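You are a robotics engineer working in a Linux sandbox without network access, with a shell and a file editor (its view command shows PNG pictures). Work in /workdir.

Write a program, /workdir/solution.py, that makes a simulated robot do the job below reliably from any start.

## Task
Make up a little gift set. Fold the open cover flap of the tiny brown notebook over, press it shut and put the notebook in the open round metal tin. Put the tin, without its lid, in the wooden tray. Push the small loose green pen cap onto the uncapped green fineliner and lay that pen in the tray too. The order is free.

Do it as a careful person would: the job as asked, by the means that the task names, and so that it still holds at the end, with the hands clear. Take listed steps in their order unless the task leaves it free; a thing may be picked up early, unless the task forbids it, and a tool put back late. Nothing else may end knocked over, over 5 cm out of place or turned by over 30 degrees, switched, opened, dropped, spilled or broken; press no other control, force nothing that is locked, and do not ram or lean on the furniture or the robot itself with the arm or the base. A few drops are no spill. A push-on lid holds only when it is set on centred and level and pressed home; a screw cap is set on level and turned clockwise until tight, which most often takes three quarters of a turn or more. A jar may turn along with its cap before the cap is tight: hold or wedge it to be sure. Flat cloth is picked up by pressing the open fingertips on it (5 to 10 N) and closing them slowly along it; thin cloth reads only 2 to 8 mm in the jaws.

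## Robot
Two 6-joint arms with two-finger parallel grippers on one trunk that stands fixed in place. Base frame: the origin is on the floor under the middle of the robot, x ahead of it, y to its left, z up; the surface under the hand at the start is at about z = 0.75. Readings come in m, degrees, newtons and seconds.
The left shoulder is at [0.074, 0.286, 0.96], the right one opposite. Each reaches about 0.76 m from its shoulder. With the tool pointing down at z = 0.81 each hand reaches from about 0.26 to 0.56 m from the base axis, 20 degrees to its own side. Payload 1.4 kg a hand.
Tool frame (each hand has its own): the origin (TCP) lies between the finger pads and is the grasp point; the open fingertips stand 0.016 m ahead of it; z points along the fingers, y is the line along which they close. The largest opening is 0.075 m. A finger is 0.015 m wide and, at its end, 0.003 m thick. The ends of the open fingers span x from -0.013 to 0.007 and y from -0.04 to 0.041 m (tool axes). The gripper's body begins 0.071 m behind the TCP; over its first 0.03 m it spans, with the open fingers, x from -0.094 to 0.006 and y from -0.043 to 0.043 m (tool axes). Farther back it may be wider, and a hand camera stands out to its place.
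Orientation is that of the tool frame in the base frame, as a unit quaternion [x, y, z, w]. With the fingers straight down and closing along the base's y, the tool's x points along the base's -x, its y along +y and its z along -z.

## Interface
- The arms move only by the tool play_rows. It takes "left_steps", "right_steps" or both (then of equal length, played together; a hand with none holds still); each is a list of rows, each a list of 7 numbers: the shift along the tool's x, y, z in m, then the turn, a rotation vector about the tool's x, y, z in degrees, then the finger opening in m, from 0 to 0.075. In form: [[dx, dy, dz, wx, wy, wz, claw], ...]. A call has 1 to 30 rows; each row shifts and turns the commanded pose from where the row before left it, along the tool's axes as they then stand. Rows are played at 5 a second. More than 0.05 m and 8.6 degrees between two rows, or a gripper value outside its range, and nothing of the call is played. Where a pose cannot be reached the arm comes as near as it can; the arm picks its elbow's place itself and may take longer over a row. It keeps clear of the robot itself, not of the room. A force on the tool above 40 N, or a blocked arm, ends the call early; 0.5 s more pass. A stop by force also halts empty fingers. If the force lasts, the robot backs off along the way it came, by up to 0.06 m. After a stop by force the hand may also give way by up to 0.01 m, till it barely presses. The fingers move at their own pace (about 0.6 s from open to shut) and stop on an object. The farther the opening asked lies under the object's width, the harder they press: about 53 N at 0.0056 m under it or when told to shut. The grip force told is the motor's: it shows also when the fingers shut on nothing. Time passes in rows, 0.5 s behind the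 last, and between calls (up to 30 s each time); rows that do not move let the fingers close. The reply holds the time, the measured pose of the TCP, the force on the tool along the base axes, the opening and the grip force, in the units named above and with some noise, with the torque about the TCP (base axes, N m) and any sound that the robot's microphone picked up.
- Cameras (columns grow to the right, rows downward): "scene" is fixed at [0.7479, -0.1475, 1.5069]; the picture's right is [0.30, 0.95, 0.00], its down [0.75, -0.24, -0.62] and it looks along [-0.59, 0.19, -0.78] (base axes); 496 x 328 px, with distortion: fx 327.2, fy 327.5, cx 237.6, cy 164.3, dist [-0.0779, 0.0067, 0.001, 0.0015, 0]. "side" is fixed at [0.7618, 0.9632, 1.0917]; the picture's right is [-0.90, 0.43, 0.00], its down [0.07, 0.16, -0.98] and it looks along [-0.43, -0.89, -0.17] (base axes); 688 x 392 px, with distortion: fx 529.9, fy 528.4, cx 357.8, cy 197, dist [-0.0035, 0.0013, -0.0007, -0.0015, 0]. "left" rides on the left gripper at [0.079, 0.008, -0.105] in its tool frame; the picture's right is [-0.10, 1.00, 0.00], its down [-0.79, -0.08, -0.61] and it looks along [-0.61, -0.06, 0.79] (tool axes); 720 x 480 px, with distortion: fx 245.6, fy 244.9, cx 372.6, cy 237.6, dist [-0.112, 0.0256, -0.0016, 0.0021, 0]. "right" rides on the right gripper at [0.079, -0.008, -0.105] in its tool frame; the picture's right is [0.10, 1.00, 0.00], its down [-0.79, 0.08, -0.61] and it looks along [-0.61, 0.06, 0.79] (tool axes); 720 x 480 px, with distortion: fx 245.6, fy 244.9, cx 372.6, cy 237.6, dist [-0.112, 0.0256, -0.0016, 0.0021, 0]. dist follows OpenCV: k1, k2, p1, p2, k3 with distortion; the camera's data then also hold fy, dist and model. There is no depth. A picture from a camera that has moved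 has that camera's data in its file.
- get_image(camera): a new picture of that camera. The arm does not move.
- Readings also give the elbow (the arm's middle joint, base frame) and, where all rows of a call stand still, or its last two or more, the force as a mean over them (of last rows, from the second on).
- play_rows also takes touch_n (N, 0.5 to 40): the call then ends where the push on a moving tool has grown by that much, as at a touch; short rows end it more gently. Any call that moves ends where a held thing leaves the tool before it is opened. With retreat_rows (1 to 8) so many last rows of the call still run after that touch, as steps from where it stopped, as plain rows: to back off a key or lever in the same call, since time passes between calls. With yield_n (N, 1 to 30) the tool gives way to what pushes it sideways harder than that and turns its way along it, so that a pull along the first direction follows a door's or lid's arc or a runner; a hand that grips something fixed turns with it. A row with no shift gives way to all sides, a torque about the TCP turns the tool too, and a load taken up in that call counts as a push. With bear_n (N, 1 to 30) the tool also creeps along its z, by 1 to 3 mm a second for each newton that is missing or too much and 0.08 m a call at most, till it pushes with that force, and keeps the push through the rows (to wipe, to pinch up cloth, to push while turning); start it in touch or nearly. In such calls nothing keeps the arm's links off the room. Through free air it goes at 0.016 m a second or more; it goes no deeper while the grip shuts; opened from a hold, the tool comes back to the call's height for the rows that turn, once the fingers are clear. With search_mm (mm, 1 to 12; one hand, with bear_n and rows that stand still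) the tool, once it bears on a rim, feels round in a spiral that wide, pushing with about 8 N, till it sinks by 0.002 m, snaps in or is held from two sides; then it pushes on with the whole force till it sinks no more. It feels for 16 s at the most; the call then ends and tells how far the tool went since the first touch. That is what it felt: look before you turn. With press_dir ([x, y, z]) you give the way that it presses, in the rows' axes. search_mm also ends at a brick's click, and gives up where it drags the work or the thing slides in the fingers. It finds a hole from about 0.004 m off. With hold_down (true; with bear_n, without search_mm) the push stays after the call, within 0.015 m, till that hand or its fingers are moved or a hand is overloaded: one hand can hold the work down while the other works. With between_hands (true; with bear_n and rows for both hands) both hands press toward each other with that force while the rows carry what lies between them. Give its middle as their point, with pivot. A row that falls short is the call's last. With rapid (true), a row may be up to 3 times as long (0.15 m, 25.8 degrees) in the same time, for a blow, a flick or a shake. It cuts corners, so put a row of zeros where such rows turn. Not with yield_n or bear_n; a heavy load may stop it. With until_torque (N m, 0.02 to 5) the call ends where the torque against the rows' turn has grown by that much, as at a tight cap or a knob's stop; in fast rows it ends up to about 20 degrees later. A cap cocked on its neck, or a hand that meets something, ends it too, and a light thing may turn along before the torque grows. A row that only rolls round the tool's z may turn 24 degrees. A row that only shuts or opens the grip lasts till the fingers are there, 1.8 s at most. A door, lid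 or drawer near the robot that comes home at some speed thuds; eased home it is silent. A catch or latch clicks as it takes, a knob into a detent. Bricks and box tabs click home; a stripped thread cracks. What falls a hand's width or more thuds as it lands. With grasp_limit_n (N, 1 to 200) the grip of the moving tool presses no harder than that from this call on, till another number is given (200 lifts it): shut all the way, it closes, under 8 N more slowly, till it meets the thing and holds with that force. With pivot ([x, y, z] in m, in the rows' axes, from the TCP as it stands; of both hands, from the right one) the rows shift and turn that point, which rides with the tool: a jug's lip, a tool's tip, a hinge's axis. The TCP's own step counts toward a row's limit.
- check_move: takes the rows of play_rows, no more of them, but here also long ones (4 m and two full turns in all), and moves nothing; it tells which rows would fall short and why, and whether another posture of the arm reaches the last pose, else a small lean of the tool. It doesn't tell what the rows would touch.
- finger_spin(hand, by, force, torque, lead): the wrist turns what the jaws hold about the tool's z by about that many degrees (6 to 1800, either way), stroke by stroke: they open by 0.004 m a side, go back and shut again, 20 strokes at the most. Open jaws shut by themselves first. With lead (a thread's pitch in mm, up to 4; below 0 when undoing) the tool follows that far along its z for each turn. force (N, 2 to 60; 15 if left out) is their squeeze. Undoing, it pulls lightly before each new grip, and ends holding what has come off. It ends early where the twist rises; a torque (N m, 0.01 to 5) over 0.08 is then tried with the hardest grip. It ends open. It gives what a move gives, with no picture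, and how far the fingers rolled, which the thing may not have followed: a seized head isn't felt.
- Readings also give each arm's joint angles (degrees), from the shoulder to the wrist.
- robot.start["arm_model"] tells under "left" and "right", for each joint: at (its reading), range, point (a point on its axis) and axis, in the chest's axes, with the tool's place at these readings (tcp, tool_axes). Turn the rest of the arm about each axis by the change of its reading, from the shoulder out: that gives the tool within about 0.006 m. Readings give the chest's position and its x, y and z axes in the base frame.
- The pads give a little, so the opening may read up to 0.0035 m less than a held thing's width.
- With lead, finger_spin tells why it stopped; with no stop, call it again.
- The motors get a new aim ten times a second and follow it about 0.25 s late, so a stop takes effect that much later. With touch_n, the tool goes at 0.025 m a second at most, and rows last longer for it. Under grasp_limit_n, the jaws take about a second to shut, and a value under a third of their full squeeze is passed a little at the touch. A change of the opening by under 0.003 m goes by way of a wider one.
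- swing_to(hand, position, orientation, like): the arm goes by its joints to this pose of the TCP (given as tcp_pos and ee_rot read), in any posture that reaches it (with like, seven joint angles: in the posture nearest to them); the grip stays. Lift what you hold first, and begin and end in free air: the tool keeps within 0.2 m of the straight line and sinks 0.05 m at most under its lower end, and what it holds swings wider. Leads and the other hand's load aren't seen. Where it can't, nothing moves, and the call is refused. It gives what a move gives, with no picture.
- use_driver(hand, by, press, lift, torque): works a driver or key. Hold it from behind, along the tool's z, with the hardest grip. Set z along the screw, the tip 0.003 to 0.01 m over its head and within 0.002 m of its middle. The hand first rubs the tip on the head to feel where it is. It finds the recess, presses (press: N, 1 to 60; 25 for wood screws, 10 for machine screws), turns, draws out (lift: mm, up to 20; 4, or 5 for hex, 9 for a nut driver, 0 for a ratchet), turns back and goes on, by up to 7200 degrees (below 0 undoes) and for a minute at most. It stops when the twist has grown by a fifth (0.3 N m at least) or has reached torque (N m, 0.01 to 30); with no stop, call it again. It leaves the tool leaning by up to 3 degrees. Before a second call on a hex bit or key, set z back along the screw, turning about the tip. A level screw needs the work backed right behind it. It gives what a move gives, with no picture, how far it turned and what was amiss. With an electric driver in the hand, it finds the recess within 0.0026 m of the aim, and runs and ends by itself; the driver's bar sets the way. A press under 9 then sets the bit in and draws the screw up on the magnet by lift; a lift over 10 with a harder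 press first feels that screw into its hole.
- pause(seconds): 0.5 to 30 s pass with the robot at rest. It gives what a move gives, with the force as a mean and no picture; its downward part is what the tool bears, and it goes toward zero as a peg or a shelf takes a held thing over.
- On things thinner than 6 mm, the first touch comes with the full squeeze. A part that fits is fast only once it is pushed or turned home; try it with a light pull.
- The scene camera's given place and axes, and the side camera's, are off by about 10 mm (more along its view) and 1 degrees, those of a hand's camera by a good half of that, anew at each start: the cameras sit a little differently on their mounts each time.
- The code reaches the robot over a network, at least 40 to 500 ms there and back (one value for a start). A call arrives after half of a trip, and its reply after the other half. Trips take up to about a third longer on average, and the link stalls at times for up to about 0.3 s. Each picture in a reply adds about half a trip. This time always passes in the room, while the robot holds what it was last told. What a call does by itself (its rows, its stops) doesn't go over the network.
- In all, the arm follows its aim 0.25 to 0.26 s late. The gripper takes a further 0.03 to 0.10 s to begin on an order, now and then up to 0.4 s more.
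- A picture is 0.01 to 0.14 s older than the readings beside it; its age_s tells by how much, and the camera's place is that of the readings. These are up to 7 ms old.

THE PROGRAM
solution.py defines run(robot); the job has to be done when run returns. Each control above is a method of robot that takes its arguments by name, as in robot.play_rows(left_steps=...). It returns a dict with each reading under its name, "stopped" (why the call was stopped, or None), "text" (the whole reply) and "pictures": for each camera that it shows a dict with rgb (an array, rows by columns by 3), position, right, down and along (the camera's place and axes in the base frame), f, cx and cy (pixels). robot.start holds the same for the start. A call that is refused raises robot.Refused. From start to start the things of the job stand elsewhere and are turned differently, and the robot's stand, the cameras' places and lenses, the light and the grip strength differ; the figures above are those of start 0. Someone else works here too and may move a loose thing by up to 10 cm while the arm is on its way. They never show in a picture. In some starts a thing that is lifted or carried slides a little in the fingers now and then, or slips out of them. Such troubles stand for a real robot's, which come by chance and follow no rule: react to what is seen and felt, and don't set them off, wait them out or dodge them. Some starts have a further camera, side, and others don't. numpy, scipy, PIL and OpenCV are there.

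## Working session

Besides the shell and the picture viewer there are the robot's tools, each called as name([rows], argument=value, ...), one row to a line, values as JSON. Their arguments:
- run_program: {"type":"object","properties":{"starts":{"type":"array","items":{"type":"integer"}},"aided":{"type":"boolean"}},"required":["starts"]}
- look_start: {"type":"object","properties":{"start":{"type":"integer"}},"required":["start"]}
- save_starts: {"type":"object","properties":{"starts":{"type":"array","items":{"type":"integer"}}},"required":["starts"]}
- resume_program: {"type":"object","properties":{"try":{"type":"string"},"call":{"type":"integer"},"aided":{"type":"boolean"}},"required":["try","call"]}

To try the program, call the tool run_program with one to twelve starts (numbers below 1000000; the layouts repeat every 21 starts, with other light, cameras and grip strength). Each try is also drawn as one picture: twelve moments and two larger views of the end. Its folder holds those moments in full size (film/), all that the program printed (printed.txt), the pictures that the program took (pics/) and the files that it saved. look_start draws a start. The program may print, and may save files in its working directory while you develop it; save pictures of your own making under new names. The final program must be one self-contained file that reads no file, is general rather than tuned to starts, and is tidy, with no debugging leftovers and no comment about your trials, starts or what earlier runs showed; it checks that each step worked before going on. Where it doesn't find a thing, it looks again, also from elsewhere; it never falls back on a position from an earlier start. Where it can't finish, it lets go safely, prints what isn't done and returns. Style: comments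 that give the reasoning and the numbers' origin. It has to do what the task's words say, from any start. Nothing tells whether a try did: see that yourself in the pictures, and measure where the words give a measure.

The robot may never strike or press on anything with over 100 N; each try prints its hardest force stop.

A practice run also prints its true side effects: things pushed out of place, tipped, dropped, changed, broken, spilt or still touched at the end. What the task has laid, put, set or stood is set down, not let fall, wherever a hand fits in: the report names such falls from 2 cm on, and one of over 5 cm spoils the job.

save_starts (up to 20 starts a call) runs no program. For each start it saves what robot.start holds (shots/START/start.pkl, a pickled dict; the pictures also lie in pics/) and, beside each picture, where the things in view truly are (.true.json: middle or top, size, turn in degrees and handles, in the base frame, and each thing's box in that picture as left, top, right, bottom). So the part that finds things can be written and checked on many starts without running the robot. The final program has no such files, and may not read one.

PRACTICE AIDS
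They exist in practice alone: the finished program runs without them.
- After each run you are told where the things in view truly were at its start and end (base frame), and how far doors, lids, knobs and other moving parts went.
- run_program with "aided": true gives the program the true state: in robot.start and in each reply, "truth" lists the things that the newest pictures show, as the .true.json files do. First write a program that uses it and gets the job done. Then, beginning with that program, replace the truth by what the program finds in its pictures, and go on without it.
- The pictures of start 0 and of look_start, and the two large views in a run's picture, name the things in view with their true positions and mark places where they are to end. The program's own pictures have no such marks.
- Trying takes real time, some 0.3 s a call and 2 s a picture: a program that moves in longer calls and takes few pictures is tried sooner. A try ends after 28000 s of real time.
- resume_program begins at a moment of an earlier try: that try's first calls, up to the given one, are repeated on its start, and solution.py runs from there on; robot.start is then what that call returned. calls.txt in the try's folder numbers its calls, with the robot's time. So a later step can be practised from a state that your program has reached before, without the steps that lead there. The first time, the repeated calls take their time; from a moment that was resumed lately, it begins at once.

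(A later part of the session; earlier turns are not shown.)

```bash
cd /workdir && cat src/c_arm.py
```

```text
# ---------------------------------------------------------------- moving

# How far a command has to lead each joint before it overcomes its friction and moves.
FRICTION = np.radians([0.22, 0.7, 0.35, 0.2, 0.3, 0.25])
STIFFNESS = 400     # N per m that a command lies under the tool; sideways it is about half of that

# The robot refuses to bring these points of fingers, body, wrist and camera within 0.04 m of the
# plate that its arms stand on. Points and plate were fitted to the answers of check_move.
GUARDED = np.vstack([box((0, 0), (-0.037, 0.037), [-0.015]), box((-0.085, -0.002), (-0.052, 0.052), [-0.075]),
                     box((-0.06, -0.03), (-0.015, 0.015), (-0.14, -0.2)), [[0.03, 0, -0.14], [0.09, 0, -0.14]]])


def gap_to_robot(tools):
    """How much nearer to the plate, or to the posts on it, a hand in each of these poses may come."""
    x, _, z = np.moveaxis(carried(tools, GUARDED), -1, 0)
    return np.minimum(np.hypot(np.maximum(x - 0.135, 0), np.maximum(z - 0.845, 0)), x - 0.05).min(axis=-1) - 0.04


class Arm:
    """One arm. Goals are true poses of the point between the fingertips."""

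    def __init__(self, rig, side):
        self.rig, self.side = rig, side
        self.sign = 1 if side == "left" else -1
        self.chain = Chain(rig.reading["arm_model"][side], np.array(rig.reading["chest position"]))
        self.errors, self.mount = Errors(), None
        self.command = self.read
        self.opening = OPEN
        self.swing, self.last_angle = 0.0, self.q[0]
        self.astray = False                     # whether a move was cut short, which leaves the command unsure
        self.wariness = 0.0                     # more distance from the robot itself, once a move was refused
        self.load, self.grasp = None, None      # the kind of thing held, and the tool's pose in its frame

    def value(self, name):
        return np.array(self.rig.reading[f"{self.side}_{name}"])

    @property
    def q(self):
        return np.radians(self.value("joint angles"))[JOINTS]

    @property
    def read(self):
        return pose(self.value("tcp_pos"), Rotation.from_quat(self.value("ee_rot")).as_matrix()) @ pose(UP * TIP)

    @property
    def pose(self):
        return self.errors.correction(self.chain.forward(self.q), self.swing) @ self.read

    @property
    def load_pose(self):
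        return self.pose @ inverse(self.grasp)

    @property
    def width(self):
        return float(self.value("gripper_width"))

    @property
    def force(self):
        return self.value("mean force" if f"{self.side}_mean force" in self.rig.reading else "force")

    def note_swing(self):
        """Follow which side of its play the first joint leans on."""
        self.swing = np.clip(self.swing + (self.q[0] - self.last_angle) / 0.002, -1, 1)
        self.last_angle = self.q[0]

    def joints_for(self, goal):
        """The readings that go with a true pose."""
        q = self.chain.posture(goal)
        for _ in range(3):
            q = self.chain.posture(inverse(self.errors.correction(self.chain.forward(q), 0)) @ goal)
        return q

    def strain(self, tools):
        """What each of these poses costs: zero if it is easy, infinite if it leaves no room for the last
        corrections. The elbow counts as at its end at 30 degrees, 5 mm short of full reach."""
        q = self.chain.posture(pose(-self.errors.base) @ tools) - self.errors.offsets
        low, high = self.chain.limits.T.copy()
        low[2] = np.radians(30)
        room = np.degrees(np.minimum(q - low, high - q))
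        cost, possible = np.full(room.shape[:-1], np.inf), room.min(axis=-1) > 5
        gap = np.minimum(gap_to_robot(self.chain.tools(q[possible])), gap_to_robot(tools[possible]) + 0.015) - self.wariness
        cost[possible] = (np.sum(np.maximum(0, (25 - room[possible]) / 12) ** 2, axis=-1)
                          + np.where(gap > 0.005, np.maximum(0, (0.025 - gap) / 0.005) ** 2, np.inf))
        return cost

    def rows_through(self, commands):
        """Rows that take the command through these poses. They are steps of the TCP in its own axes,
        of at most 0.05 m and 8.6 degrees."""
        rows = []
        for command in commands:
            step = pose(UP * TIP) @ inverse(self.command) @ command @ pose(-UP * TIP)
            shift, angles = step[:3, 3], rotvec(step[:3, :3])
            count = int(max(np.linalg.norm(shift) / 0.049, np.linalg.norm(angles) / np.radians(8.5))) + 1
            rows += [(np.r_[shift @ turn(angles * part / count), np.degrees(angles)] / count).tolist() + [self.opening]
                     for part in range(count)]
            self.command = command
        return rows

    def path(self, goal, speed):
        """Commands that take the tool along a straight line, bent round the robot itself, each joint led by
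        its friction. The tool turns as its joints would turn it, so the wrist never passes the end of its range."""
        q_start, q_end = self.chain.posture(self.read), self.joints_for(goal)
        start, end = self.read, self.chain.tools(q_end)
        sweep = np.abs(q_end - q_start)
        sweep = sweep[0] + abs(np.sum((q_end - q_start)[1:4])) + sweep[4] + sweep[5]
        count = int(max(np.linalg.norm((end - start)[:3, 3]) / (0.2 * speed), sweep / np.radians(7))) + 1    # 0.2 s a row
        commands, q, lead = [], q_start, 0.0
        for share in np.arange(1, count + 1) / count:
            T = pose((start + share * (end - start))[:3, 3], self.chain.tools(q_start + share * (q_end - q_start))[:3, :3])
            wanted = min(0.025 + self.wariness, (1 - share) * gap_to_robot(start) + share * gap_to_robot(end))
            while gap_to_robot(T) < wanted - 0.002:
                T[0, 3] += 0.002
            q, before = self.chain.posture(T), q
            lead = np.clip(lead + 3 * (q - before), -FRICTION, FRICTION)
            commands.append(self.chain.tools(np.clip(q + lead, *self.chain.limits.T)))
        return commands

    def play(self, commands, rest=0, **options):
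        rows = self.rows_through(list(commands))
        rows += [[0.0] * 6 + [self.opening]] * rest
        return self.rig.play({self: rows}, **options)

    def move(self, goal, speed=0.18, rest=0, **options):
        return self.play(self.path(goal, speed), rest, **options)

    def nudged(self, goal, free=True):
        """The command moved by what the tool lacks to a goal close by. A joint that has to move
        also gets most of its friction's lead at once, or it would stick for several steps."""
        T, points, axes = self.chain.forward(self.q)
        J = np.vstack([np.cross(axes, T[:3, 3] - points).T, axes.T])
        to_joints = np.linalg.solve(J.T @ J + 1e-4 * np.eye(6), J.T)
        lack = difference(goal, self.pose)
        needed, lead = to_joints @ lack, to_joints @ difference(self.command, self.read)
        slack = np.maximum(0, 0.7 * FRICTION - lead * np.sign(needed))
        step = 0.8 * lack + free * J @ (slack * np.clip(needed / np.radians(0.3), -1, 1))
        return pose(self.command[:3, 3] + step[:3], turn(step[3:]) @ self.command[:3, :3])

    def easing(self):
        """Commands that take a push off the tool, a little at a time."""
        back = difference(self.read, self.command)
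        return [pose(self.command[:3, 3] + share * back[:3], turn(share * back[3:]) @ self.command[:3, :3])
                for share in np.arange(1, 9) / 8]

    def reach(self, goal, tolerance=0.0015, speed=0.1):
        """Move, then work off what friction and load have left. Tells whether the tool got there."""
        if np.abs(difference(goal, self.pose) / np.repeat([0.008, 0.05], 3)).max() > 1:
            self.move(goal, speed)
        for _ in range(8):
            if np.linalg.norm(goal[:3, 3] - self.pose[:3, 3]) < tolerance:
                return True
            self.play([self.nudged(goal)])
            DEV_arm(self, "nudge", goal)
        return False

    def lower(self, goal, below=0.005, press=1.6):
        """Come straight down toward a goal in small steps till something bears the tool with this
        force; returns how far over the goal that was. The force reading is too rough for this, but
        the arm is a soft spring: it falls behind its command by more than it did in free air."""
        free_lag = most_lag = 0.011     # what friction alone can cause
        moving = True
        for _ in range(40):
            height = self.pose[2, 3]
            if height < goal[2, 3] - below:
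                break
            step = np.clip(moving * (height - goal[2, 3]) / 3, 0.003, 0.008)
            self.play([self.nudged(at_height(goal, height - step), moving)])
            DEV_arm(self, "lower", goal)
            moving, lag = self.pose[2, 3] < height - 0.4 * step, (self.read - self.command)[2, 3]
            if moving:
                free_lag = min(lag, most_lag)
            elif lag > (free_lag if height < goal[2, 3] + 0.006 else most_lag) + press / STIFFNESS:
                break
        return self.pose[2, 3] - goal[2, 3]

    def grip(self, opening, force=200):
        self.opening = opening
        self.play([], rest=5, grasp_limit_n=force)

    def look(self):
        view = View(self.rig.robot.get_image(camera=self.side)["pictures"][self.side], self)
        DEV_view(view)
        return view


class Rig:
    """The robot, its newest readings and its two arms."""

    def __init__(self, robot):
        self.robot, self.reading = robot, robot.start
        self.left, self.right = Arm(self, "left"), Arm(self, "right")
        self.arms = [self.left, self.right]
        self.sounds = ""

    def other(self, arm):
        return self.right if arm is self.left else self.left

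    def play(self, rows, **options):
        """Play rows for one arm or both. Whatever cuts them short is trouble."""
        count = max(map(len, rows.values()))
        padded = {arm: own + [[0.0] * 6 + [arm.opening]] * (count - len(own)) for arm, own in rows.items()}
        for first in range(0, count, 30):
            steps = {f"{arm.side}_steps": own[first:first + 30] for arm, own in padded.items()}
            self.reading = self.robot.play_rows(**steps, **options)
            self.sounds += str(self.reading.get("heard") or "")
            for arm in self.arms:
                arm.note_swing()
            reason = self.reading["stopped"] or next((key for key in self.reading if "out of reach" in key), None)
            if reason:
                for arm in rows:
                    arm.astray = True
                    arm.wariness += 0.005 * ("robot's body" in self.reading["text"])
                    if count > 1:
                        arm.command = arm.read
                raise Trouble(f"the move ended early ({reason})")

    def regain(self):
        """Rows count from the last command. Where that is unsure, set it anew to where the hand is."""
        for arm in self.arms:
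            if arm.astray:
                here = arm.read
                try:
                    self.reading = self.robot.swing_to(hand=arm.side, position=arm.value("tcp_pos").tolist(),
                                                       orientation=arm.value("ee_rot").tolist(),
                                                       like=arm.value("joint angles").tolist())
                    arm.command, arm.astray = here, False
                except self.robot.Refused:
                    print(f"The {arm.side} hand is too near the robot to be commanded anew.")


# Poses from which the left hand surveys the desk; the right hand's are their mirror images.
# They spread over the working space and turn each wrist joint both ways, so that the errors can be
# told apart. x, y, height over the desk (m); yaw, pitch, roll (degrees).
SURVEY = [(0.36, 0.26, 0.20, 10, 0, 0), (0.48, 0.24, 0.13, -35, 15, -18), (0.44, 0.18, 0.19, -85, 0, 12),
          (0.34, 0.12, 0.10, -70, 18, 20), (0.33, 0.06, 0.17, -25, -8, -5), (0.44, 0.10, 0.09, 25, 5, -20),
          (0.52, 0.06, 0.16, 0, 22, 0), (0.46, -0.02, 0.09, -45, 0, 0), (0.36, -0.06, 0.14, -100, 15, 0),
          (0.40, -0.04, 0.19, 15, 8, -22)]


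def parking_pose(arm):
    return pose([0.30, 0.40 * arm.sign, TABLE + 0.20], pointing_down(0.0))


def survey_poses(arm):
    for x, y, height, *angles in SURVEY:
        yaw, pitch, roll = np.radians(angles)
        yield pose([x, y * arm.sign, TABLE + height], pointing_down(yaw * arm.sign, pitch, roll * arm.sign))


def survey(rig):
    rig.play({arm: arm.rows_through(arm.path(parking_pose(arm), 0.18)) for arm in rig.arms})
    views = []
    for arm in rig.arms:
        for goal in survey_poses(arm):
            arm.move(goal, rest=1)
            views.append(arm.look())
        arm.move(parking_pose(arm))
    return views
```

```bash
cd /workdir && cat src/f_job.py
```

```text
# ---------------------------------------------------------------- looking

HOVER = 0.05            # an empty hand looks, and travels, this far over what it is going to touch
CARRY = 0.038           # a load's underside: over the tin's rim, yet a fall from there does no harm


def raised(T, by):
    return shifted(T, UP * by)


def differs(A, B, shift, angle):
    change = difference(A, B)
    return np.linalg.norm(change[:2]) > shift or np.linalg.norm(change[3:]) > np.radians(angle)


class Watcher:
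    """Moves the empty hands about, and keeps the desk's record true by their pictures."""

    def __init__(self, rig, desk):
        self.rig, self.desk = rig, desk
        self.latest = None, None        # the last picture of a search, and the readings that it goes with

    @staticmethod
    def rise(arm, height):
        if arm.pose[2, 3] < height - 0.008:
            arm.move(at_height(arm.pose, height), 0.06)

    def park(self, arm):
        if not arm.load and differs(arm.pose, parking_pose(arm), 0.03, 15):
            self.rise(arm, TABLE + 0.08)
            arm.move(parking_pose(arm))

    def travel(self, arm, goal, opening):
        """Bring an empty hand to a pose, over everything on the way and with the other hand out of it."""
        self.park(self.rig.other(arm))
        self.rise(arm, TABLE + HOVER)
        arm.opening = opening
        arm.move(goal, 0.15, rest=1)

    def sight(self, view, kind, known):
        """A thing as a picture shows it, or None. One that isn't where it was must be in full sight."""
        # The tin hides and mirrors what is near it, and the notebook has nearly the tray's colour.
        masked = {WOODEN_TRAY: (TIN, SHUT_BOOK), CAPPED_PEN: (TIN,)}.get(kind, ())
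        in_front = [(one, self.desk.poses[one]) for one in masked if one in self.desk.poses]
        in_front = dict(in_front + [(arm.load, arm.load_pose) for arm in self.rig.arms if arm.load])
        lumps = [lump for one, T in in_front.items() for lump in placed(one.shape, T)]
        view = view.behind(lumps + (placed(fingers(view.width), view.tool) if kind in (TIN, WOODEN_TRAY) else []))
        if known is not None and kind is not TIN:
            seen = track(view, kind, known, [0.01, 0.01, 0.0015, kind.roll, 0, 0.1])
            if seen and seen.score > 0.8 and seen.in_sight > (0.25 if kind is WOODEN_TRAY else 0.5):
                return seen
        support = TABLE if known is None else known[2, 3] - kind.rest
        needed = 0.4 if kind is TIN else 0.65 if masked else 0.9        # part of a circle tells where all of it is
        return next((one for one in sightings(view, kind, support, 0.005) if one.in_sight > needed and
                     (known is None or np.linalg.norm(one.middle - apply(known, kind.middle)) < 0.22)), None)

    def spot(self, view, *states):
        """Note where a picture shows a thing, and in which of its states; returns that state or None."""
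        known = self.desk.pose_of(states)
        seen = max(filter(None, [self.sight(view, kind, known) for kind in states]), key=lambda one: one.score, default=None)
        DEV_spot(view, seen.kind if seen else states[0], seen, known)
        if not seen or (seen.kind is SHUT_BOOK and not self.desk.holds(TIN, seen.middle) and page_beside(seen)):
            return None
        self.desk.poses[seen.kind] = seen.pose if known is None else known
        self.desk.note(seen.kind, seen.pose)
        for kind in set(states) - {seen.kind}:
            self.desk.poses.pop(kind, None)
        return seen.kind

    def look_at(self, point, height):
        """A picture of a place. The camera sees best what lies straight under it."""
        tools = np.array([pose([*point[:2], TABLE], pointing_down(yaw, pitch)) @ pose([-0.03, 0, -height])
                          for pitch in PITCHES for yaw in YAWS])
        costs = {arm: self.desk.cost(arm, tools, OPEN) + graded(tools).costs + np.linalg.norm(tools - arm.pose, axis=(1, 2))
                 + 5 * np.linalg.norm(arm.pose[:2, 3] - point[:2]) for arm in self.rig.arms}
        arm = min(costs, key=lambda arm: costs[arm].min())
        if np.isfinite(costs[arm].min()):
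            self.travel(arm, tools[costs[arm].argmin()], OPEN)
        return arm.look()

    def search(self, point):
        """Pictures of a place from near and from higher up, then of the whole desk."""
        if point is not None:
            view, reading = self.latest
            if reading is self.rig.reading and np.linalg.norm(view.camera[:2, 3] - point[:2]) < 0.13:
                yield view
            yield self.look_at(point, 0.10)
            yield self.look_at(point, 0.17)
        for arm in self.rig.arms:
            for goal in survey_poses(arm):
                self.rise(arm, TABLE + 0.08)
                self.travel(arm, goal, OPEN)
                yield arm.look()

    def find(self, *states):
        """Look for a thing, which may be in any of these states, till it is seen; returns its state."""
        if any(arm.load for arm in self.rig.arms):
            raise Trouble(f"the {states[0].name} is not where it was")
        known = self.desk.pose_of(states)
        for view in self.search(None if known is None else apply(known, states[0].middle)):
            self.latest = view, self.rig.reading
            state = self.spot(view, *states)
            if state:
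                return state
        raise Trouble(f"the {states[0].name} is nowhere to be seen")


# ---------------------------------------------------------------- handling things

class Worker(Watcher):
    """Takes and sets down things."""

    def approach(self, kind, ways):
        """Bring the open fingers close over a thing by the cheapest way, following it if it was moved."""
        desk = self.desk
        for _ in range(5):
            cost, arm, grasp = cheapest(desk, kind, ways())
            DEV("take", kind.name, arm.side, "cost", cost.round(2), "at", mm(grasp[:3, 3]), "pitch", dg(np.arcsin(-grasp[2, 0])))
            if not np.isfinite(cost):
                raise Trouble(f"no hand can take the {kind.name} where it lies")
            planned = desk.poses[kind]
            self.travel(arm, raised(planned @ grasp, HOVER), HANDLING[kind].taking)
            if not self.spot(arm.look(), kind):
                self.find(kind)
            elif not differs(desk.poses[kind], planned, 0.015, 12):
                planned = desk.poses[kind]
                arm.reach(raised(planned @ grasp, 0.022), 0.003)
                if self.spot(arm.look(), kind) and not differs(desk.poses[kind], planned, 0.007, 10):
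                    return arm, grasp
        raise Trouble(f"the {kind.name} was not seen twice in one place")

    def take(self, kind, ways):
        """Pick a thing up; returns the arm that holds it."""
        arm, grasp = self.approach(kind, ways)
        goal = self.desk.poses[kind] @ grasp
        if arm.lower(goal, below=-0.001 if kind is TIN else 0.005) > 0.008:
            raise Trouble(f"the fingers met something on their way down to the {kind.name}")
        arm.grip(0.0, HANDLING[kind].squeeze)
        DEV_arm(arm, "gripped", goal)
        if not HANDLING[kind].fits(arm.width):
            raise Trouble(f"the fingers closed to {1000 * arm.width:.0f} mm, not on the {kind.name}")
        # The fingers have centred the thing between them; along them it is where it lay.
        lack = (arm.pose[:3, 3] - goal[:3, 3]) * [1, 1, kind is TIN]
        arm.load, arm.grasp = kind, grasp @ pose(lack @ goal[:3, :3] * [1, 0, 1])
        self.lift(arm)
        self.check_load(arm, arm.look())
        return arm

    def lift(self, arm):
        self.rise(arm, arm.pose[2, 3] + TABLE + CARRY + arm.load.rest - arm.load_pose[2, 3])

    @staticmethod
    def check_load(arm, view):
        """Feel that a load is still in the fingers, and see how it lies there. It can slide along
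        the pads and pivot between them. Of the cap too little shows for one camera."""
        kind = arm.load
        DEV_true(*DEV_NAMES[kind.name])
        if not HANDLING[kind].fits(arm.width):
            raise Trouble(f"the {kind.name} has slipped in the fingers")
        if kind is LOOSE_CAP:
            return
        if kind is TIN:
            x, y, z = arm.grasp[:3, :3].T
            seen = Rim(view.in_frame(view.tool).behind(fingers(view.width))).settle(
                inverse(arm.grasp), np.array([[*0.008 * x, 0, 0, 0], [*0.008 * z, 0, 0, 0], [0, 0, 0, *0.2 * y]]))
        else:
            seen = track(view.in_frame(view.tool), kind, inverse(arm.grasp), [0.004, 0.001, 0.001, kind.roll, 0.03, 0.02])
        if seen and seen.score > 0.45:
            DEV("   slid", mm(seen.middle - apply(inverse(arm.grasp), kind.middle)), dg(difference(seen.pose, inverse(arm.grasp))[3:]), round(seen.score, 2))
            arm.grasp = inverse(aimed(inverse(arm.grasp), seen.pose[:3, 3], seen.pose[:3, 0]) if kind.roll else seen.pose)

    def carry(self, arm, choices, containers):
        """Bring a load over the best of the places that choices() gives, following the containers
        if they were moved; returns that place."""
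        desk, kind = self.desk, arm.load
        self.park(self.rig.other(arm))
        for _ in range(4):
            places = choices()
            costs = placing_costs(desk, kind, arm, arm.grasp, places)[:, 0]
            if not np.isfinite(costs.min()):
                raise Trouble(f"the {arm.side} hand cannot bring the {kind.name} to its place")
            place = places.poses[costs.argmin()]
            DEV("put", kind.name, "cost", costs.min().round(2), mm(place[:3, 3]), dg(heading(place[:3, 0])), "roll", dg(np.arcsin(place[2, 1])))
            self.lift(arm)
            arm.move(at_height(place, TABLE + CARRY + kind.rest) @ arm.grasp, 0.1, rest=1)
            view, before = arm.look(), dict(desk.poses)
            self.check_load(arm, view)
            if not containers:
                return place
            if not self.spot(view, containers[0]):
                raise Trouble(f"the {containers[0].name} is not where it was")
            for other in containers[1:]:
                self.spot(view, other)
            if not any(differs(desk.poses[one], before[one], 0.008, 5) for one in containers):
                return desk.poses[containers[0]] @ inverse(before[containers[0]]) @ place
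        raise Trouble(f"the {containers[0].name} was not seen twice in one place")

    def put(self, arm, choices, *containers):
        """Set a load down on the mat or in the first of these containers, and draw the hand back."""
        kind, place = arm.load, self.carry(arm, choices, containers)
        way = way_in(self.desk, kind, place) if containers else [raised(place, 0.033), place]
        arm.reach(way[0] @ arm.grasp)
        for step in way[1:-1]:
            arm.move(step @ arm.grasp, 0.02)
            DEV_arm(arm, "way", step @ arm.grasp)
        short = arm.lower(way[-1] @ arm.grasp)
        DEV_arm(arm, "down", way[-1] @ arm.grasp); DEV_look(arm, kind)
        if containers and short > 0.6 * (containers[0].size[2] - TRAY_FLOOR):     # nearer its rim than its floor
            raise Trouble(f"the {kind.name} met something {1000 * short:.0f} mm over its place")
        self.let_go(arm)

    def let_go(self, arm):
        kind, arm.load = arm.load, None
        self.desk.move(kind, arm.load_pose)
        arm.grip(min(OPEN, arm.width + HANDLING[kind].leaving))
        self.rise(arm, TABLE + HOVER + 0.01)

    def make_reachable(self, kind, ways):
        """If none of these ways is good from where a thing lies, lay it where one is."""
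        desk = self.desk
        direct = cheapest(desk, kind, ways())[0]
        if direct > 8:
            places = stopovers(desk, kind, ways(), apply(desk.poses[kind], kind.middle))
            detours = ways_to(desk, kind, self.rig.arms, places)
            DEV("detour", kind.name, direct, cheapest(desk, kind, detours)[0])
            if cheapest(desk, kind, detours)[0] + 4 < direct:
                self.put(self.take(kind, lambda: detours), lambda: places)

    def lies_in(self, kind, container):
        self.find(container)
        self.find(kind)
        return self.desk.inside(kind, container)

    def bring(self, kind, choices, *containers):
        """Put a thing into the first of these containers unless it is there, and see that it is."""
        def ways():
            return ways_to(self.desk, kind, self.rig.arms, choices(self.desk))

        if not self.lies_in(kind, containers[0]):
            self.make_reachable(kind, ways)
            self.put(self.take(kind, ways), lambda: choices(self.desk), *containers)
            if not self.lies_in(kind, containers[0]):
                raise Trouble(f"the {kind.name} has not come to lie in the {containers[0].name}")
            DEV_true(*DEV_NAMES[kind.name], *DEV_NAMES[containers[0].name]); DEV_state(self.rig, kind.name.split()[-1], self.desk)

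    def free_hand(self, arm):
        """After trouble: lay a load on the bare mat, let go of anything else, and rise."""
        desk, kind = self.desk, arm.load
        if kind and arm.width > 0.001:
            if desk.bare_round(apply(arm.load_pose, kind.footprint), desk.riding_with(kind)).min() > 0:
                arm.lower(shifted(arm.pose, UP * (TABLE + kind.rest - arm.load_pose[2, 3])))
            else:
                self.put(arm, lambda: desk.free_places(kind, apply(arm.load_pose, kind.middle)))
        if arm.load:
            self.let_go(arm)
        elif arm.opening < arm.width - 0.001:
            arm.grip(min(OPEN, arm.width + 0.01))
        self.rise(arm, TABLE + HOVER + 0.01)
```

```bash
cd /workdir && cat src/d_plan.py; cat src/dev.py src/e9.py src/e10.py src/e12.py
```

```text
# ---------------------------------------------------------------- planning

WALLS = {TIN: TIN_WALL, WOODEN_TRAY: TRAY_WALL}
CLUTTER_HEIGHT = 0.03   # taken for whatever else lies on the mat

# A finger, measured on pictures: height over its tip, how far it reaches toward the tool's -x, thickness.
FINGER = [(0.0, 0.0015, 0.002), (0.012, 0.011, 0.004), (0.027, 0.023, 0.0065), (0.05, 0.045, 0.015)]


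def fingers(opening):
    """The two fingers as lumps, in the tool's axes."""
    return [np.array([(x, side * (opening / 2 + y), -height) for height, back, thickness in FINGER
                      for x in (0.007, -back) for y in (0, thickness)]) for side in (-1, 1)]


def hand_points(opening):
    """Points on the outside of fingers, body and camera, in the tool's axes."""
    return np.vstack([*fingers(opening), box((-0.094, 0.006), (-0.05, 0.05), [-0.087]),
                      box((0.065, 0.092), (-0.02, 0.02), [-0.11])])


class Desk:
    """Where the things of the job were last seen, and where the mat is bare."""

    CORNER, CELL = np.array([0.05, -0.6]), 0.004

    def __init__(self, views):
        self.poses = {}
        for kind in (OPEN_BOOK, TIN, WOODEN_TRAY, BARE_PEN, LOOSE_CAP):
            seen = [one for view in views for one in sightings(view, kind, doubt=0.005) if one.in_sight > 0.85]
            if seen:        # take the place on which most pictures agree, as the nearest of them shows it
                places = np.array([one.middle for one in seen])
                backing = (np.linalg.norm(places - places[:, None], axis=2) < 0.015).sum(axis=1)
                self.note(kind, seen[np.argmax(backing - [one.distance for one in seen])].pose)
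        x, y = np.meshgrid(*(corner + self.CELL * np.arange(300) for corner in self.CORNER))
        grid = np.stack([x, y, np.full_like(x, TABLE)], axis=-1)
        votes = 0
        for view in views:
            ballot = cv2.fillPoly(2 * balanced(view)[1].mat.astype(np.float32) - 1, [GRIPPER_IN_VIEW], 0)
            votes = votes + sample(ballot, view.pixels(grid))
        labels, stats = cv2.connectedComponentsWithStats((votes > 0).astype(np.uint8), connectivity=4)[1:3]
        bare = labels == 1 + stats[1:, cv2.CC_STAT_AREA].argmax()
        mat = cv2.fillConvexPoly(np.zeros(bare.shape, np.uint8), cv2.convexHull(np.argwhere(bare)[:, ::-1]), 1) > 0
        for kind, T in self.poses.items():      # seen at a slant, a thing hides about its height of mat
            bare |= mat & (kind.beside(apply(inverse(T), grid)) < 0.008 + kind.middle[2] + kind.size[2] / 2)
        self.maps = {"edge": self.depth(mat)}
        self.maps["clutter"] = self.depth(bare | (self.maps["edge"] < 0.02))     # the mat's edge is ragged

    def depth(self, area):
        return self.CELL * cv2.distanceTransform(area.astype(np.uint8), cv2.DIST_L2, 5)

    def distance_to(self, name, points):
        """How far points lie from the mat's "edge" or from the "clutter" on it."""
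        column, row = np.moveaxis(np.clip((points[..., :2] - self.CORNER) / self.CELL + 0.5, 0, 299).astype(int), -1, 0)
        return self.maps[name][row, column]

    def holds(self, container, points):
        """Whether all these points lie over the container."""
        return container in self.poses and np.all(container.beside(apply(inverse(self.poses[container]), points)) < 0)

    def inside(self, kind, container):
        """Whether a thing lies within a container's walls, as near as a picture tells (3 mm)."""
        points = apply(inverse(self.poses[container]) @ self.poses[kind], kind.footprint)
        DEV("   inside", kind.name, mm(container.beside(points).max() + WALLS[container]))
        return container.beside(points).max() < 0.003 - WALLS[container]

    def pose_of(self, states):
        return next((self.poses[kind] for kind in states if kind in self.poses), None)

    def riding_with(self, kind):
        """A thing, and what lies in it."""
        full = kind is TIN and SHUT_BOOK in self.poses and self.holds(TIN, self.poses[SHUT_BOOK][:3, 3])
        return [kind, SHUT_BOOK] if full else [kind]

    def move(self, kind, T):
        """Note that a thing was brought to this pose, with what lies in it."""
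        for one, relative in [(one, inverse(self.poses[kind]) @ self.poses[one]) for one in self.riding_with(kind)[1:]]:
            self.note(kind, T)
            self.poses[one] = T @ relative
            self.note(one, T @ relative)
        self.poses[kind] = T
        self.note(kind, T)

    def floor_under(self, kind, point):
        return (TABLE + TRAY_FLOOR * (kind is not WOODEN_TRAY and self.holds(WOODEN_TRAY, point))
                + TIN_FLOOR * (kind not in (TIN, WOODEN_TRAY) and self.holds(TIN, point)))

    def note(self, kind, T):
        """Keep a thing's pose, laid flat. One that looks alike both ways round keeps the way it had."""
        middle, yaw = apply(T, kind.middle * [1, 1, 0]), heading(T[:3, 0])
        if kind is TIN:
            yaw = 0.0
        elif kind in (SHUT_BOOK, WOODEN_TRAY) and self.poses.get(kind, T)[:3, 0] @ T[:3, 0] < 0:
            yaw += np.pi
        flat = pose(middle, turn(UP * yaw)) @ pose(-kind.middle)
        self.poses[kind] = at_height(flat, self.floor_under(kind, middle) + kind.rest)

    def room(self, points, ignoring):
        """How far points are from hitting anything. Tin and tray are walls round a hollow."""
        room = np.maximum(self.distance_to("clutter", points), points[..., 2] - TABLE - CLUTTER_HEIGHT)
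        for kind, T in self.poses.items():
            if kind is not ignoring:
                local = apply(inverse(T), points)
                beside = kind.beside(local)
                if kind in WALLS:
                    beside = np.maximum(beside, -beside - WALLS[kind])
                room = np.minimum(room, np.maximum(beside, local[..., 2] - kind.middle[2] - kind.size[2] / 2))
        return room

    def bare_round(self, points, ignoring):
        """How far the bare mat reaches round points."""
        bare = np.minimum(self.distance_to("edge", points), self.distance_to("clutter", points))
        for kind, T in self.poses.items():
            if kind not in ignoring:
                bare = np.minimum(bare, kind.beside(apply(inverse(T), points)))
        return bare

    def cost(self, arm, tools, opening, ignoring=None):
        """What it costs an arm to come down to each of these poses, in strain and in want of room."""
        cost = np.maximum(arm.strain(tools), arm.strain(pose(UP * 0.05) @ tools))
        possible = np.isfinite(cost)
        if possible.any():
            room = self.room(carried(tools[possible], hand_points(opening)), ignoring).min(axis=-1)
            cost[possible] += crowding(room)
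        return cost

    def free_places(self, kind, near):
        """Choices of where to lay a thing on the bare mat, near a point and well away from the desk's edge."""
        places = np.array([pose([x, y, TABLE + kind.rest], turn(UP * yaw)) @ pose(-kind.middle * [1, 1, 0])
                           for x in np.arange(0.24, 0.55, 0.02) for y in np.arange(-0.24, 0.25, 0.02) for yaw in YAWS[::2]])
        points = carried(places, kind.footprint)
        bare = self.bare_round(points, self.riding_with(kind)).min(axis=1)
        cost = (crowding(bare / 3) + crowding(self.distance_to("edge", points).min(axis=1) / 6)
                + 10 * np.linalg.norm(points.mean(axis=1)[:, :2] - near[:2], axis=1))
        return Choices(places, np.where(bare > 0.005, cost, np.inf)).best(2500)


def crowding(room):
    """The cost of a gap. The hand is placed to about 2 mm, so 8 mm are free and no gap is very dear."""
    return np.maximum(0, (0.008 - room) / 0.0025) ** 2


class Choices:
    """Poses to choose from, each with a cost."""

    def __init__(self, poses, costs=0.0):
        self.poses = np.reshape(poses, (-1, 4, 4))
        self.costs = np.broadcast_to(np.ravel(costs), len(self.poses))

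    def best(self, count):
        order = np.argsort(self.costs)[:count]
        return Choices(self.poses[order], self.costs[order])


YAWS = np.radians(np.arange(0, 360, 15))
PITCHES = np.radians([-10, 0, 10, 20, 30, 40, 50])       # each 10 degrees add about 45 mm to the reach


def graded(grasps):
    """Grasps, the upright ones preferred: the more the fingers lean, the less of their tips touches."""
    grasps = np.array(grasps)
    return Choices(grasps, (np.arcsin(grasps[:, 2, 0]) / np.radians(25)) ** 2)


def from_above(kind, x, yaw, pitch):
    """The grasp across a thing's x axis with the fingers' lower corner on the desk."""
    return pose([x, kind.middle[1], 0.007 * max(0, np.sin(pitch)) - kind.rest], pointing_down(yaw, pitch))


class Handling:
    """How a thing is taken: the grasps, its width there, the opening to take it, how much wider
    the jaws go to leave it, and the squeeze (N)."""

    def __init__(self, grasps, width, taking, leaving, squeeze):
        self.grasps, self.width, self.squeeze = graded(grasps), width, squeeze
        self.taking, self.leaving = taking, leaving

    def fits(self, opening):
        return -0.003 < opening - self.width < 0.005        # the pads give by up to 3 mm


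def by_the_barrel(kind, *places):
    """Gripped at the first of these places along it, near its middle, unless another is much easier."""
    handling = Handling([from_above(kind, x, yaw, pitch) for x in places for yaw in (0, np.pi) for pitch in PITCHES],
                        2 * kind.rest, 0.026, 0.008, 200)
    handling.grasps.costs = handling.grasps.costs + 100 * np.abs(handling.grasps.poses[:, 0, 3] - places[0])
    return handling


# With its charm the notebook spans 68 mm along one diagonal, and the tin is 71 mm wide inside.
# So it goes in tilted, with the plain corner of that diagonal first.
DIAGONAL = unit(CHARM * [1, 1, 0])
BOOK_CENTRE = 0.0035 * DIAGONAL
BOOK_TILT = turn(np.radians(15) * np.cross(DIAGONAL, UP))

HANDLING = {
    BARE_PEN: by_the_barrel(BARE_PEN, -0.05, -0.02, -0.07, -0.09),
    CAPPED_PEN: by_the_barrel(CAPPED_PEN, -0.042, -0.025, -0.06, -0.08),
    LOOSE_CAP: by_the_barrel(LOOSE_CAP, 0.013),
    # Across its width, which leaves the fingers room in the tin, and gently: its covers are card.
    # Upright fingers widen toward one side only, so they take it beside what will be the tin's middle.
    SHUT_BOOK: Handling([from_above(SHUT_BOOK, BOOK_CENTRE[0] + np.cos(yaw) * (0.015 * pitch - 0.005), yaw, pitch)
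                         for yaw in (0, np.pi) for pitch in PITCHES], 2 * BOOK_HALF[1], 0.054, 0.010, 10),
    # The tin is wider than the jaws open: pinch its wall, with the tips clear of the notebook.
    TIN: Handling([pose(R=turn(UP * yaw)) @ pose([0.008 * pitch - 0.004, side * (TIN_RADIUS - TIN_WALL / 2), 0.015], pointing_down(0, pitch))
                   for yaw in YAWS for side in (-1, 1) for pitch in PITCHES], TIN_WALL, 0.019, 0.010, 200),
}


def book_places(desk):
    """Choices for the notebook: in the middle of the tin, any way round."""
    return Choices([desk.poses[TIN] @ pose(UP * TIN_FLOOR, turn(UP * yaw)) @ pose(-BOOK_CENTRE) for yaw in YAWS])


def tin_places(desk):
    """Choices for the tin: snug in a corner of the tray, or the pen would not fit beside it."""
    corner = TRAY_HALF - TRAY_WALL - TIN_RADIUS
    return Choices([desk.poses[WOODEN_TRAY] @ pose([*corner * (i, j), TRAY_FLOOR], turn(UP * yaw))
                    for i in (-1, 1) for j in (-1, 1) for yaw in YAWS])


def pen_places(desk):
    """Choices for the pen: on the tray's floor, as far as can be from its walls and the tin. The hand
    may roll it a little about its axis to reach farther."""
    tray = desk.poses[WOODEN_TRAY]
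    turns = np.array([pose(R=turn(UP * yaw)) @ pose(-CAPPED_PEN.middle * [1, 1, 0])
                      for yaw in np.radians(np.r_[-40:41:4, 140:221:4])])
    shifts = np.array([pose([x, y, TRAY_FLOOR + CAP_RADIUS])
                       for x in np.linspace(-0.03, 0.03, 21) for y in np.linspace(-0.039, 0.039, 27)])
    places = shifts[:, None] @ turns
    axis = carried(places, np.outer(np.linspace(-BARREL, CAP_LENGTH, 25), [1, 0, 0]))
    room = -WOODEN_TRAY.beside(axis) - TRAY_WALL
    if TIN in desk.poses:
        room = np.minimum(room, TIN.beside(apply(inverse(desk.poses[TIN]) @ tray, axis)))
    flat = Choices(tray @ places, 2 * crowding(room.min(axis=-1) - CAP_RADIUS)).best(150)
    rolls = np.radians([-40, -30, -20, -10, 0, 10, 20, 30, 40])
    return Choices(flat.poses[:, None] @ np.array([pose(R=turn([roll, 0, 0])) for roll in rolls]),
                   flat.costs[:, None] - flat.costs[0] + (rolls / np.radians(20)) ** 2)


def way_in(desk, kind, place):
    """The poses through which a thing goes to its place in the tin or the tray. The first is at the
    height at which it is carried, and from the one before the last it is lowered till it stands."""
    if kind is SHUT_BOOK:       # its low corner draws the light tin along, which leaves all the play to the charm
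        return [place @ pose(along * DIAGONAL + UP * height, R) for along, height, R in (
            (0.005, 0.038, BOOK_TILT), (0.005, 0.022, BOOK_TILT), (-0.004, 0.020, BOOK_TILT),
            (-0.004, 0.012, np.eye(3)), (-0.004, 0.0, np.eye(3)))]
    if kind is TIN:             # down well clear of the tray's walls, then close over its floor into the corner
        tray = desk.poses[WOODEN_TRAY]
        outward = tray[:3, :3] @ (np.sign(apply(inverse(tray), place[:3, 3])) * [1, 1, 0])
        return [shifted(place, along * outward + UP * height)
                for along, height in ((-0.01, 0.03), (-0.01, 0.007), (0.003, 0.007), (0.002, 0.0))]
    return [shifted(place, UP * 0.033), place]


def placing_costs(desk, kind, arm, grasps, places):
    """What it costs to set a thing down: one row for each place, one column for each grasp."""
    cost = places.costs[:, None] + desk.cost(arm, places.poses[:, None] @ grasps, HANDLING[kind].width + 0.005, kind)
    if kind is SHUT_BOOK:
        cost += desk.cost(arm, places.poses[:, None] @ pose(UP * 0.03, BOOK_TILT) @ grasps, 0.0, kind)
    return cost


def ways_to(desk, kind, arms, places):
    """For each arm its grasps, each with the cost of the best place that it can bring the thing to."""
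    grasps = HANDLING[kind].grasps
    return {arm: Choices(grasps.poses, grasps.costs + placing_costs(desk, kind, arm, grasps.poses, places).min(axis=0))
            for arm in arms}


def taking_costs(desk, kind, arm, grasps, places):
    """What it costs to take a thing up and go on: one row for each place, one column for each grasp."""
    return grasps.costs + desk.cost(arm, places[:, None] @ grasps.poses, HANDLING[kind].taking, kind)


def cheapest(desk, kind, ways):
    """The cost, the arm and the grasp of the best of these ways from where the thing lies."""
    costs = {arm: taking_costs(desk, kind, arm, grasps, desk.poses[kind][None])[0] for arm, grasps in ways.items()}
    arm = min(costs, key=lambda arm: costs[arm].min())
    return costs[arm].min(), arm, ways[arm].poses[costs[arm].argmin()]


def stopovers(desk, kind, ways, near):
    """Choices of where to lay a thing on the mat so that one of these ways is open from there."""
    places = desk.free_places(kind, near)
    onward = [taking_costs(desk, kind, arm, grasps.best(40), places.poses).min(axis=1) for arm, grasps in ways.items()]
    return Choices(places.poses, places.costs + np.min(onward, axis=0)).best(200)


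# For capping, the right hand takes the pen and the left the cap, each with its camera on the side
# where they meet. They then lean 30 degrees apart about the pen's axis, so that the cameras pass
# each other and see nib and mouth from two sides.
PEN_GRASP, CAP_GRASP = from_above(BARE_PEN, -0.04, np.pi, 0), from_above(LOOSE_CAP, 0.017, 0, 0)
PEN_LEAN, CAP_LEAN = (pose(R=turn([np.radians(angle), 0, 0])) for angle in (-30, 30))
FIRST_GAP = 0.036       # between shoulder and mouth while they are lined up: the nib and the clip just clear


def capping_place(desk, rig):
    """Where the pen's shoulder is held for capping: easy for both arms, and low over bare mat."""
    places = np.array([pose([x, y, TABLE + 0.04], turn(UP * yaw)) for x in np.arange(0.26, 0.5, 0.015)
                       for y in np.arange(-0.2, 0.15, 0.02) for yaw in np.radians(np.arange(180, 271, 5))])
    points = carried(places, np.outer(np.linspace(-BARREL, FIRST_GAP + CAP_LENGTH, 10), [1, 0, 0]))
    cost = crowding(desk.distance_to("edge", points).min(axis=1) / 5)
    cost += 0.3 * crowding(np.maximum(0, desk.bare_round(points, [BARE_PEN, LOOSE_CAP]).min(axis=1) / 2))
    # The cap runs straightest where the left arm's first joint alone moves it: across its reach.
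    outward = unit(places[:, :2, 3] - rig.left.chain.shoulder[:2])
    cost += (np.sum(outward * places[:, :2, 0], axis=1) / 0.25) ** 2
    for gap in (FIRST_GAP + 0.02, 0.0, -0.06):     # under the push the commands lead the hands by 60 mm
        cost += desk.cost(rig.right, places @ pose([max(0, -gap), 0, 0]) @ PEN_LEAN @ PEN_GRASP, 0.02, BARE_PEN) / 2
        cost += desk.cost(rig.left, places @ pose([gap, 0, 0]) @ CAP_LEAN @ CAP_GRASP, 0.02, LOOSE_CAP) / 2
    DEV("station cost", cost.min().round(2), mm(places[cost.argmin()][:3, 3]), dg(heading(places[cost.argmin()][:3, 0])))
    return places[cost.argmin()]
import pickle, time, os, traceback
np.set_printoptions(precision=4, suppress=True, linewidth=200)
_LOG=[None]
def DEV(*a):
    if _LOG[0] is None: print(*a)
    else: print(*a,file=_LOG[0],flush=True)
def mm(v): return np.round(1000*np.asarray(v),1)
def dg(v): return np.round(np.degrees(v),1)
_KNOWN=('_tcp_pos','_ee_rot','_force','mean force','_ft_torque','_gripper_width','_joint angles','_elbow','z of')
class DevRobot:
    def __init__(s,robot):
        s.robot=robot; s.start=robot.start; s.Refused=robot.Refused; s.n=0; s.truth=robot.start.get('truth'); s.t=0
        _LOG[0]=open('log.txt','w'); _DEVR[0]=s
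    def __getattr__(s,f):
        def call(**kw):
            r=getattr(s.robot,f)(**kw); s.n+=1; s.t=r.get('t',s.t)
            ex={k:v for k,v in r.items() if not k.endswith(_KNOWN) and k not in('text','t','truth','taken','pictures','chest position','chest axes') and v is not None}
            if ex and not (f=='check_move' and 'short' not in r['text']): DEV('   call',s.n,f,'t',s.t,ex)
            s.truth=r.get('truth'); return r
        return call
_DEVR=[None]
def DEV_true(*names):
    s=_DEVR[0]
    if not s.truth: return
    out=[]
    for n in names:
        c=[t for t in s.truth if t['name']==n and (n!='pen cap' or abs(t['yaw']+123)>0.5 and t['size'][0]==0.011) and (n!='fineliner pen' or t['size'][2]==0.141)]
        t=max(c,key=lambda t:t['centre'][1]) if c else None
        out.append(t)
    DEV('   TRUE',*[f"{n.split()[-1]} "+('-' if not t else f"{t['now']}" if 'now' in t else f"{mm(t['centre']).astype(int)} y{t.get('yaw')} t{t.get('tilt')} f{t['foot_top_z'][0]}") for n,t in zip(names,out)])
    return out
def DEV_calib(arms,x,angles,pixels,tips):
    DEV('calib n',len(angles),'good',(np.abs(angles)<0.003).sum(),'med mrad',np.median(np.abs(angles)*1000).round(2),'tip px',pixels.round(1),'marks',len(tips)//3,np.percentile(np.linalg.norm(tips.reshape(-1,3),axis=1)*1000,[50,90]).round(1),mm(x[40:]))
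    for a in arms:
        e=a.errors; DEV('  dq',dg(e.offsets),'base',mm(e.base),'cam',mm(e.mount_shift),dg(rotvec(e.mount_turn)),'sag',e.sag.round(2),'play',np.degrees(e.play).round(2))
def DEV_save(name,obj):
    pickle.dump(obj,open(f'{_DEVR[0].n:03d}_{name}.pkl','wb'))
def _plain(o):
    return {k:v for k,v in o.__dict__.items() if k not in ('rig','values','colours','edges','covered')}
def DEV_view(view,tag=''):
    if _DEVR[0] is not None: DEV_save(f'view_{view.side}_{tag}',_plain(view))
def unview(d):
    v=View.__new__(View); v.__dict__.update(d); v.values=v.colours=v.edges=None; v.covered=np.zeros(v.rgb.shape[:2],bool); return v
def _kinds(): return {k.name:k for k in globals().values() if isinstance(k,Kind)}
DEV_NAMES={'pen':['fineliner pen'],'cap':['pen cap'],'capped pen':['fineliner pen','pen cap'],'tin':['round tin'],'tray':['wooden display tray'],'shut notebook':['tiny notebook','tiny notebook cover','tiny notebook charm'],'open notebook':['tiny notebook','tiny notebook cover']}
def DEV_state(rig,name,desk=None):
    DEV('CHECKPOINT',name,'call',_DEVR[0].n,'t',_DEVR[0].t)
    extra=desk and dict(_plain(desk),poses={k.name:T for k,T in desk.poses.items()})
    pickle.dump(dict(n=_DEVR[0].n,extra=extra,reading={k:v for k,v in rig.reading.items() if k!='pictures'},arms=[{k:(_plain(v) if k in('chain','errors') else v.name if isinstance(v,Kind) else v) for k,v in _plain(a).items()} for a in rig.arms]),open(f'ck_{name}.pkl','wb'))
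def DEV_restore(robot,path):
    d=pickle.load(open(path,'rb')); rig=Rig.__new__(Rig); rig.robot=robot; rig.reading=d['reading']; rig.arms=[]; rig.sounds=''
    for s in d['arms']:
        a=Arm.__new__(Arm); a.wariness=0; a.astray=False; a.__dict__.update(s); a.rig=rig; a.load=_kinds().get(s.get('load'))
        a.chain=Chain.__new__(Chain); a.chain.__dict__.update(s['chain']); a.errors=Errors(); a.errors.__dict__.update(s['errors']); rig.arms.append(a)
    rig.left,rig.right=rig.arms
    if robot is not None: robot.n=d['n']
    desk=None
    if d['extra'] and 'poses' in d['extra']:
        desk=Desk.__new__(Desk); desk.__dict__.update(d['extra']); desk.poses={_kinds()[n]:T for n,T in desk.poses.items()}
    return rig,desk
def DEV_spot(view,kind,seen,known):
    if _LOG[0] is None: return
    DEV(f'   spot[{_DEVR[0].n}]',kind.name,'NOT SEEN' if not seen else f'{mm(seen.middle)} yaw {dg(heading(seen.pose[:3,0]))} sc {seen.score:.2f} {seen.in_sight:.2f} moved {None if known is None else mm(seen.middle-apply(known,kind.middle))}')
def DEV_arm(a,tag='',goal=None):
    T=a.pose
    DEV(f'[{_DEVR[0].n} {_DEVR[0].t}]',tag,a.side,'p',mm(T[:3,3]),*(() if goal is None else ('err',mm(T[:3,3]-goal[:3,3]),dg(rotvec(T[:3,:3]@goal[:3,:3].T)))),'lag',mm(a.read[:3,3]-a.command[:3,3]),'F',a.force.round(1),'w',mm(a.width),a.value('gripper_force'))

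def overlay(v,lumps,outs=(),size=400,frame=np.eye(4),text='',pad=12,centre=None,half=None,gain=1.3):
    P=[v.pixels(apply(frame,l)) for l in lumps]; A=np.vstack(P+[o.pixels for o in outs]).clip([-20,-20],[740,500])
    c=(A.min(0)+A.max(0))/2 if centre is None else np.array(centre); h=half or np.ptp(A,axis=0).max()/2+pad; k=size/2/h
    M=np.array([[k,0,size/2-k*c[0]],[0,k,size/2-k*c[1]]])
    im=cv2.warpAffine(np.clip(v.rgb[:,:,::-1]*gain,0,255).astype(np.uint8),M,(size,size),flags=cv2.INTER_CUBIC)
    f=lambda p:((p@M[:,:2].T+M[:,2])*16).clip(-1e6,1e6).astype(np.int32)
    for l in lumps:
        L=apply(inverse(v.camera)@frame,l); h=L[cv2.convexHull((L[:,:2]/np.maximum(L[:,2:],1e-3)).astype(np.float32),returnPoints=False)[:,0]]
        t=np.linspace(0,1,8)[:,None,None]; h=(h*(1-t)+np.roll(h,-1,0)*t).transpose(1,0,2).reshape(-1,3)
        cv2.polylines(im,[f(v.pixels_of_local(h))],True,(255,255,255),1,cv2.LINE_AA,4)
    for o in outs:
        for p,fr in zip(f(o.pixels),o.free): cv2.circle(im,tuple(map(int,p)),16,(0,0,255) if fr else (255,0,255),-1,cv2.LINE_AA,4)
    cv2.putText(im,str(text),(4,16),0,0.5,(0,255,255),1); return im

def DEV_fit(view,kind,T,angle,outline,score,in_sight):
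    if _DEVR[0] is None or _LOG[0] is None: return
    n=_DEVR[0].n
    DEV(f'   fit[{n}]',view.side,kind.name,mm(T[:3,3]),'yaw',dg(heading(T[:3,0])),'tilt',dg(np.arcsin(T[2,:2])),'par',round(angle*(1000 if 'pen' in kind.name else 57.3),1),'sc',round(score,2),round(in_sight,2))
    os.makedirs('fits',exist_ok=True)
    cv2.imwrite(f'fits/{n:04d}_{view.side}_{kind.name.replace(" ","_")}.jpg',overlay(view,placed(kind.shape,T,angle),[outline] if outline else [],pad=25,text=f'{n} {view.side} {kind.name} {score:.2f}'))

def DEV_look(arm,kind):
    if _DEVR[0].truth is not None: arm.look(); DEV_true(*DEV_NAMES[kind.name])
def DEV_rel(c,tag):
    left,right,place=c.left,c.right,c.place
    DEV(f'[{_DEVR[0].n}]', tag, mm(c.mouth), dg((inverse(right.load_pose) @ left.load_pose)[1:3, 0]), 'F', (left.force @ place[:3, 0]).round(1),(right.force @ place[:3, 0]).round(1), 'lead', mm((left.command - left.read)[:3, 3] @ place[:3, :3]).round(), mm((right.command - right.read)[:3, 3] @ place[:3, :3]).round())
def DEV_capping(c): pass
def run(robot):
    robot=DevRobot(robot); rig=Rig(robot)
    try:
        views=survey(rig); DEV_save('survey',[_plain(v) for v in views])
        calibrate(rig.arms,views); desk=Desk(views); DEV({k.name:mm(apply(T,k.middle)) for k,T in desk.poses.items()}); DEV_state(rig,'calib',desk)
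        Job(rig,desk).complete()
    except Exception: DEV(traceback.format_exc())
def run(robot):
    robot=DevRobot(robot); rig,desk=DEV_restore(robot,'/workdir/runs/016_start11/ck_calib.pkl'); job=Job(rig,desk)
    a=rig.right; a.opening=0.0
    at=lambda y,z,lean: desk.poses[OPEN_BOOK]@pose([0,y,z],turn([np.radians(lean),0,0])@pointing_down(0,np.radians(10)))@pose([-0.003,0,0])
    S=STROKE
    a.move(raised(at(*S[0]),0.05),rest=1); job.spot(a.look(),OPEN_BOOK); a.reach(at(*S[0]),0.002)
    for s in S[1:]:
        a.move(at(*s),0.03); DEV(s,mm(apply(inverse(desk.poses[OPEN_BOOK]),a.pose[:3,3]))); a.look(); DEV_true(*DEV_NAMES['open notebook'])
    DEV(a.lower(at_height(at(*S[-1]),TABLE+BOOK_TOP),press=5)); a.look(); DEV_true(*DEV_NAMES['open notebook'])
STROKE=[(-0.058,0.024,25),(-0.040,0.024,25),(-0.028,0.026,10),(-0.020,0.028,-5),(-0.012,0.025,-20),(-0.004,0.019,-20),(0.001,0.013,-10)]
def DEV_capping(c):
    rig=c.rig
    def dist():
        c.right.look(); t=DEV_true('fineliner pen','pen cap')
        if all(t): DEV('DIST',mm(np.linalg.norm(np.subtract(t[0]['centre'],t[1]['centre']))))
    for limit in (0.15,0.04,0.15,0.15):
        c.slide_on(); rig.sounds=''
        while c.lead(c.left)+c.lead(c.right)<limit and 'snap' not in rig.sounds: c.press(0.004)
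        DEV_rel(c,'PUSHED '+rig.sounds); dist(); c.ease(); dist(); g=c.mouth[0]; rig.sounds=''
        while c.lead(c.left)+c.lead(c.right)>-0.1 and c.mouth[0]<g+0.012: c.press(-0.002)
        DEV_rel(c,'PULLED '+rig.sounds); c.ease()
        c.left.move(c.cap_at(FIRST_GAP+0.005),0.03); c.left.grasp=CAP_GRASP; c.line_up()
def run(robot):
    robot=DevRobot(robot); rig=Rig(robot)
    try:
        views=survey(rig); DEV_save('survey',[_plain(v) for v in views])
        calibrate(rig.arms,views); desk=Desk(views); DEV({k.name:mm(apply(T,k.middle)) for k,T in desk.poses.items()}); DEV_state(rig,'calib',desk)
        job=Job(rig,desk); job.persist(job.pack_pen,2)
    except Exception: DEV(traceback.format_exc())
```

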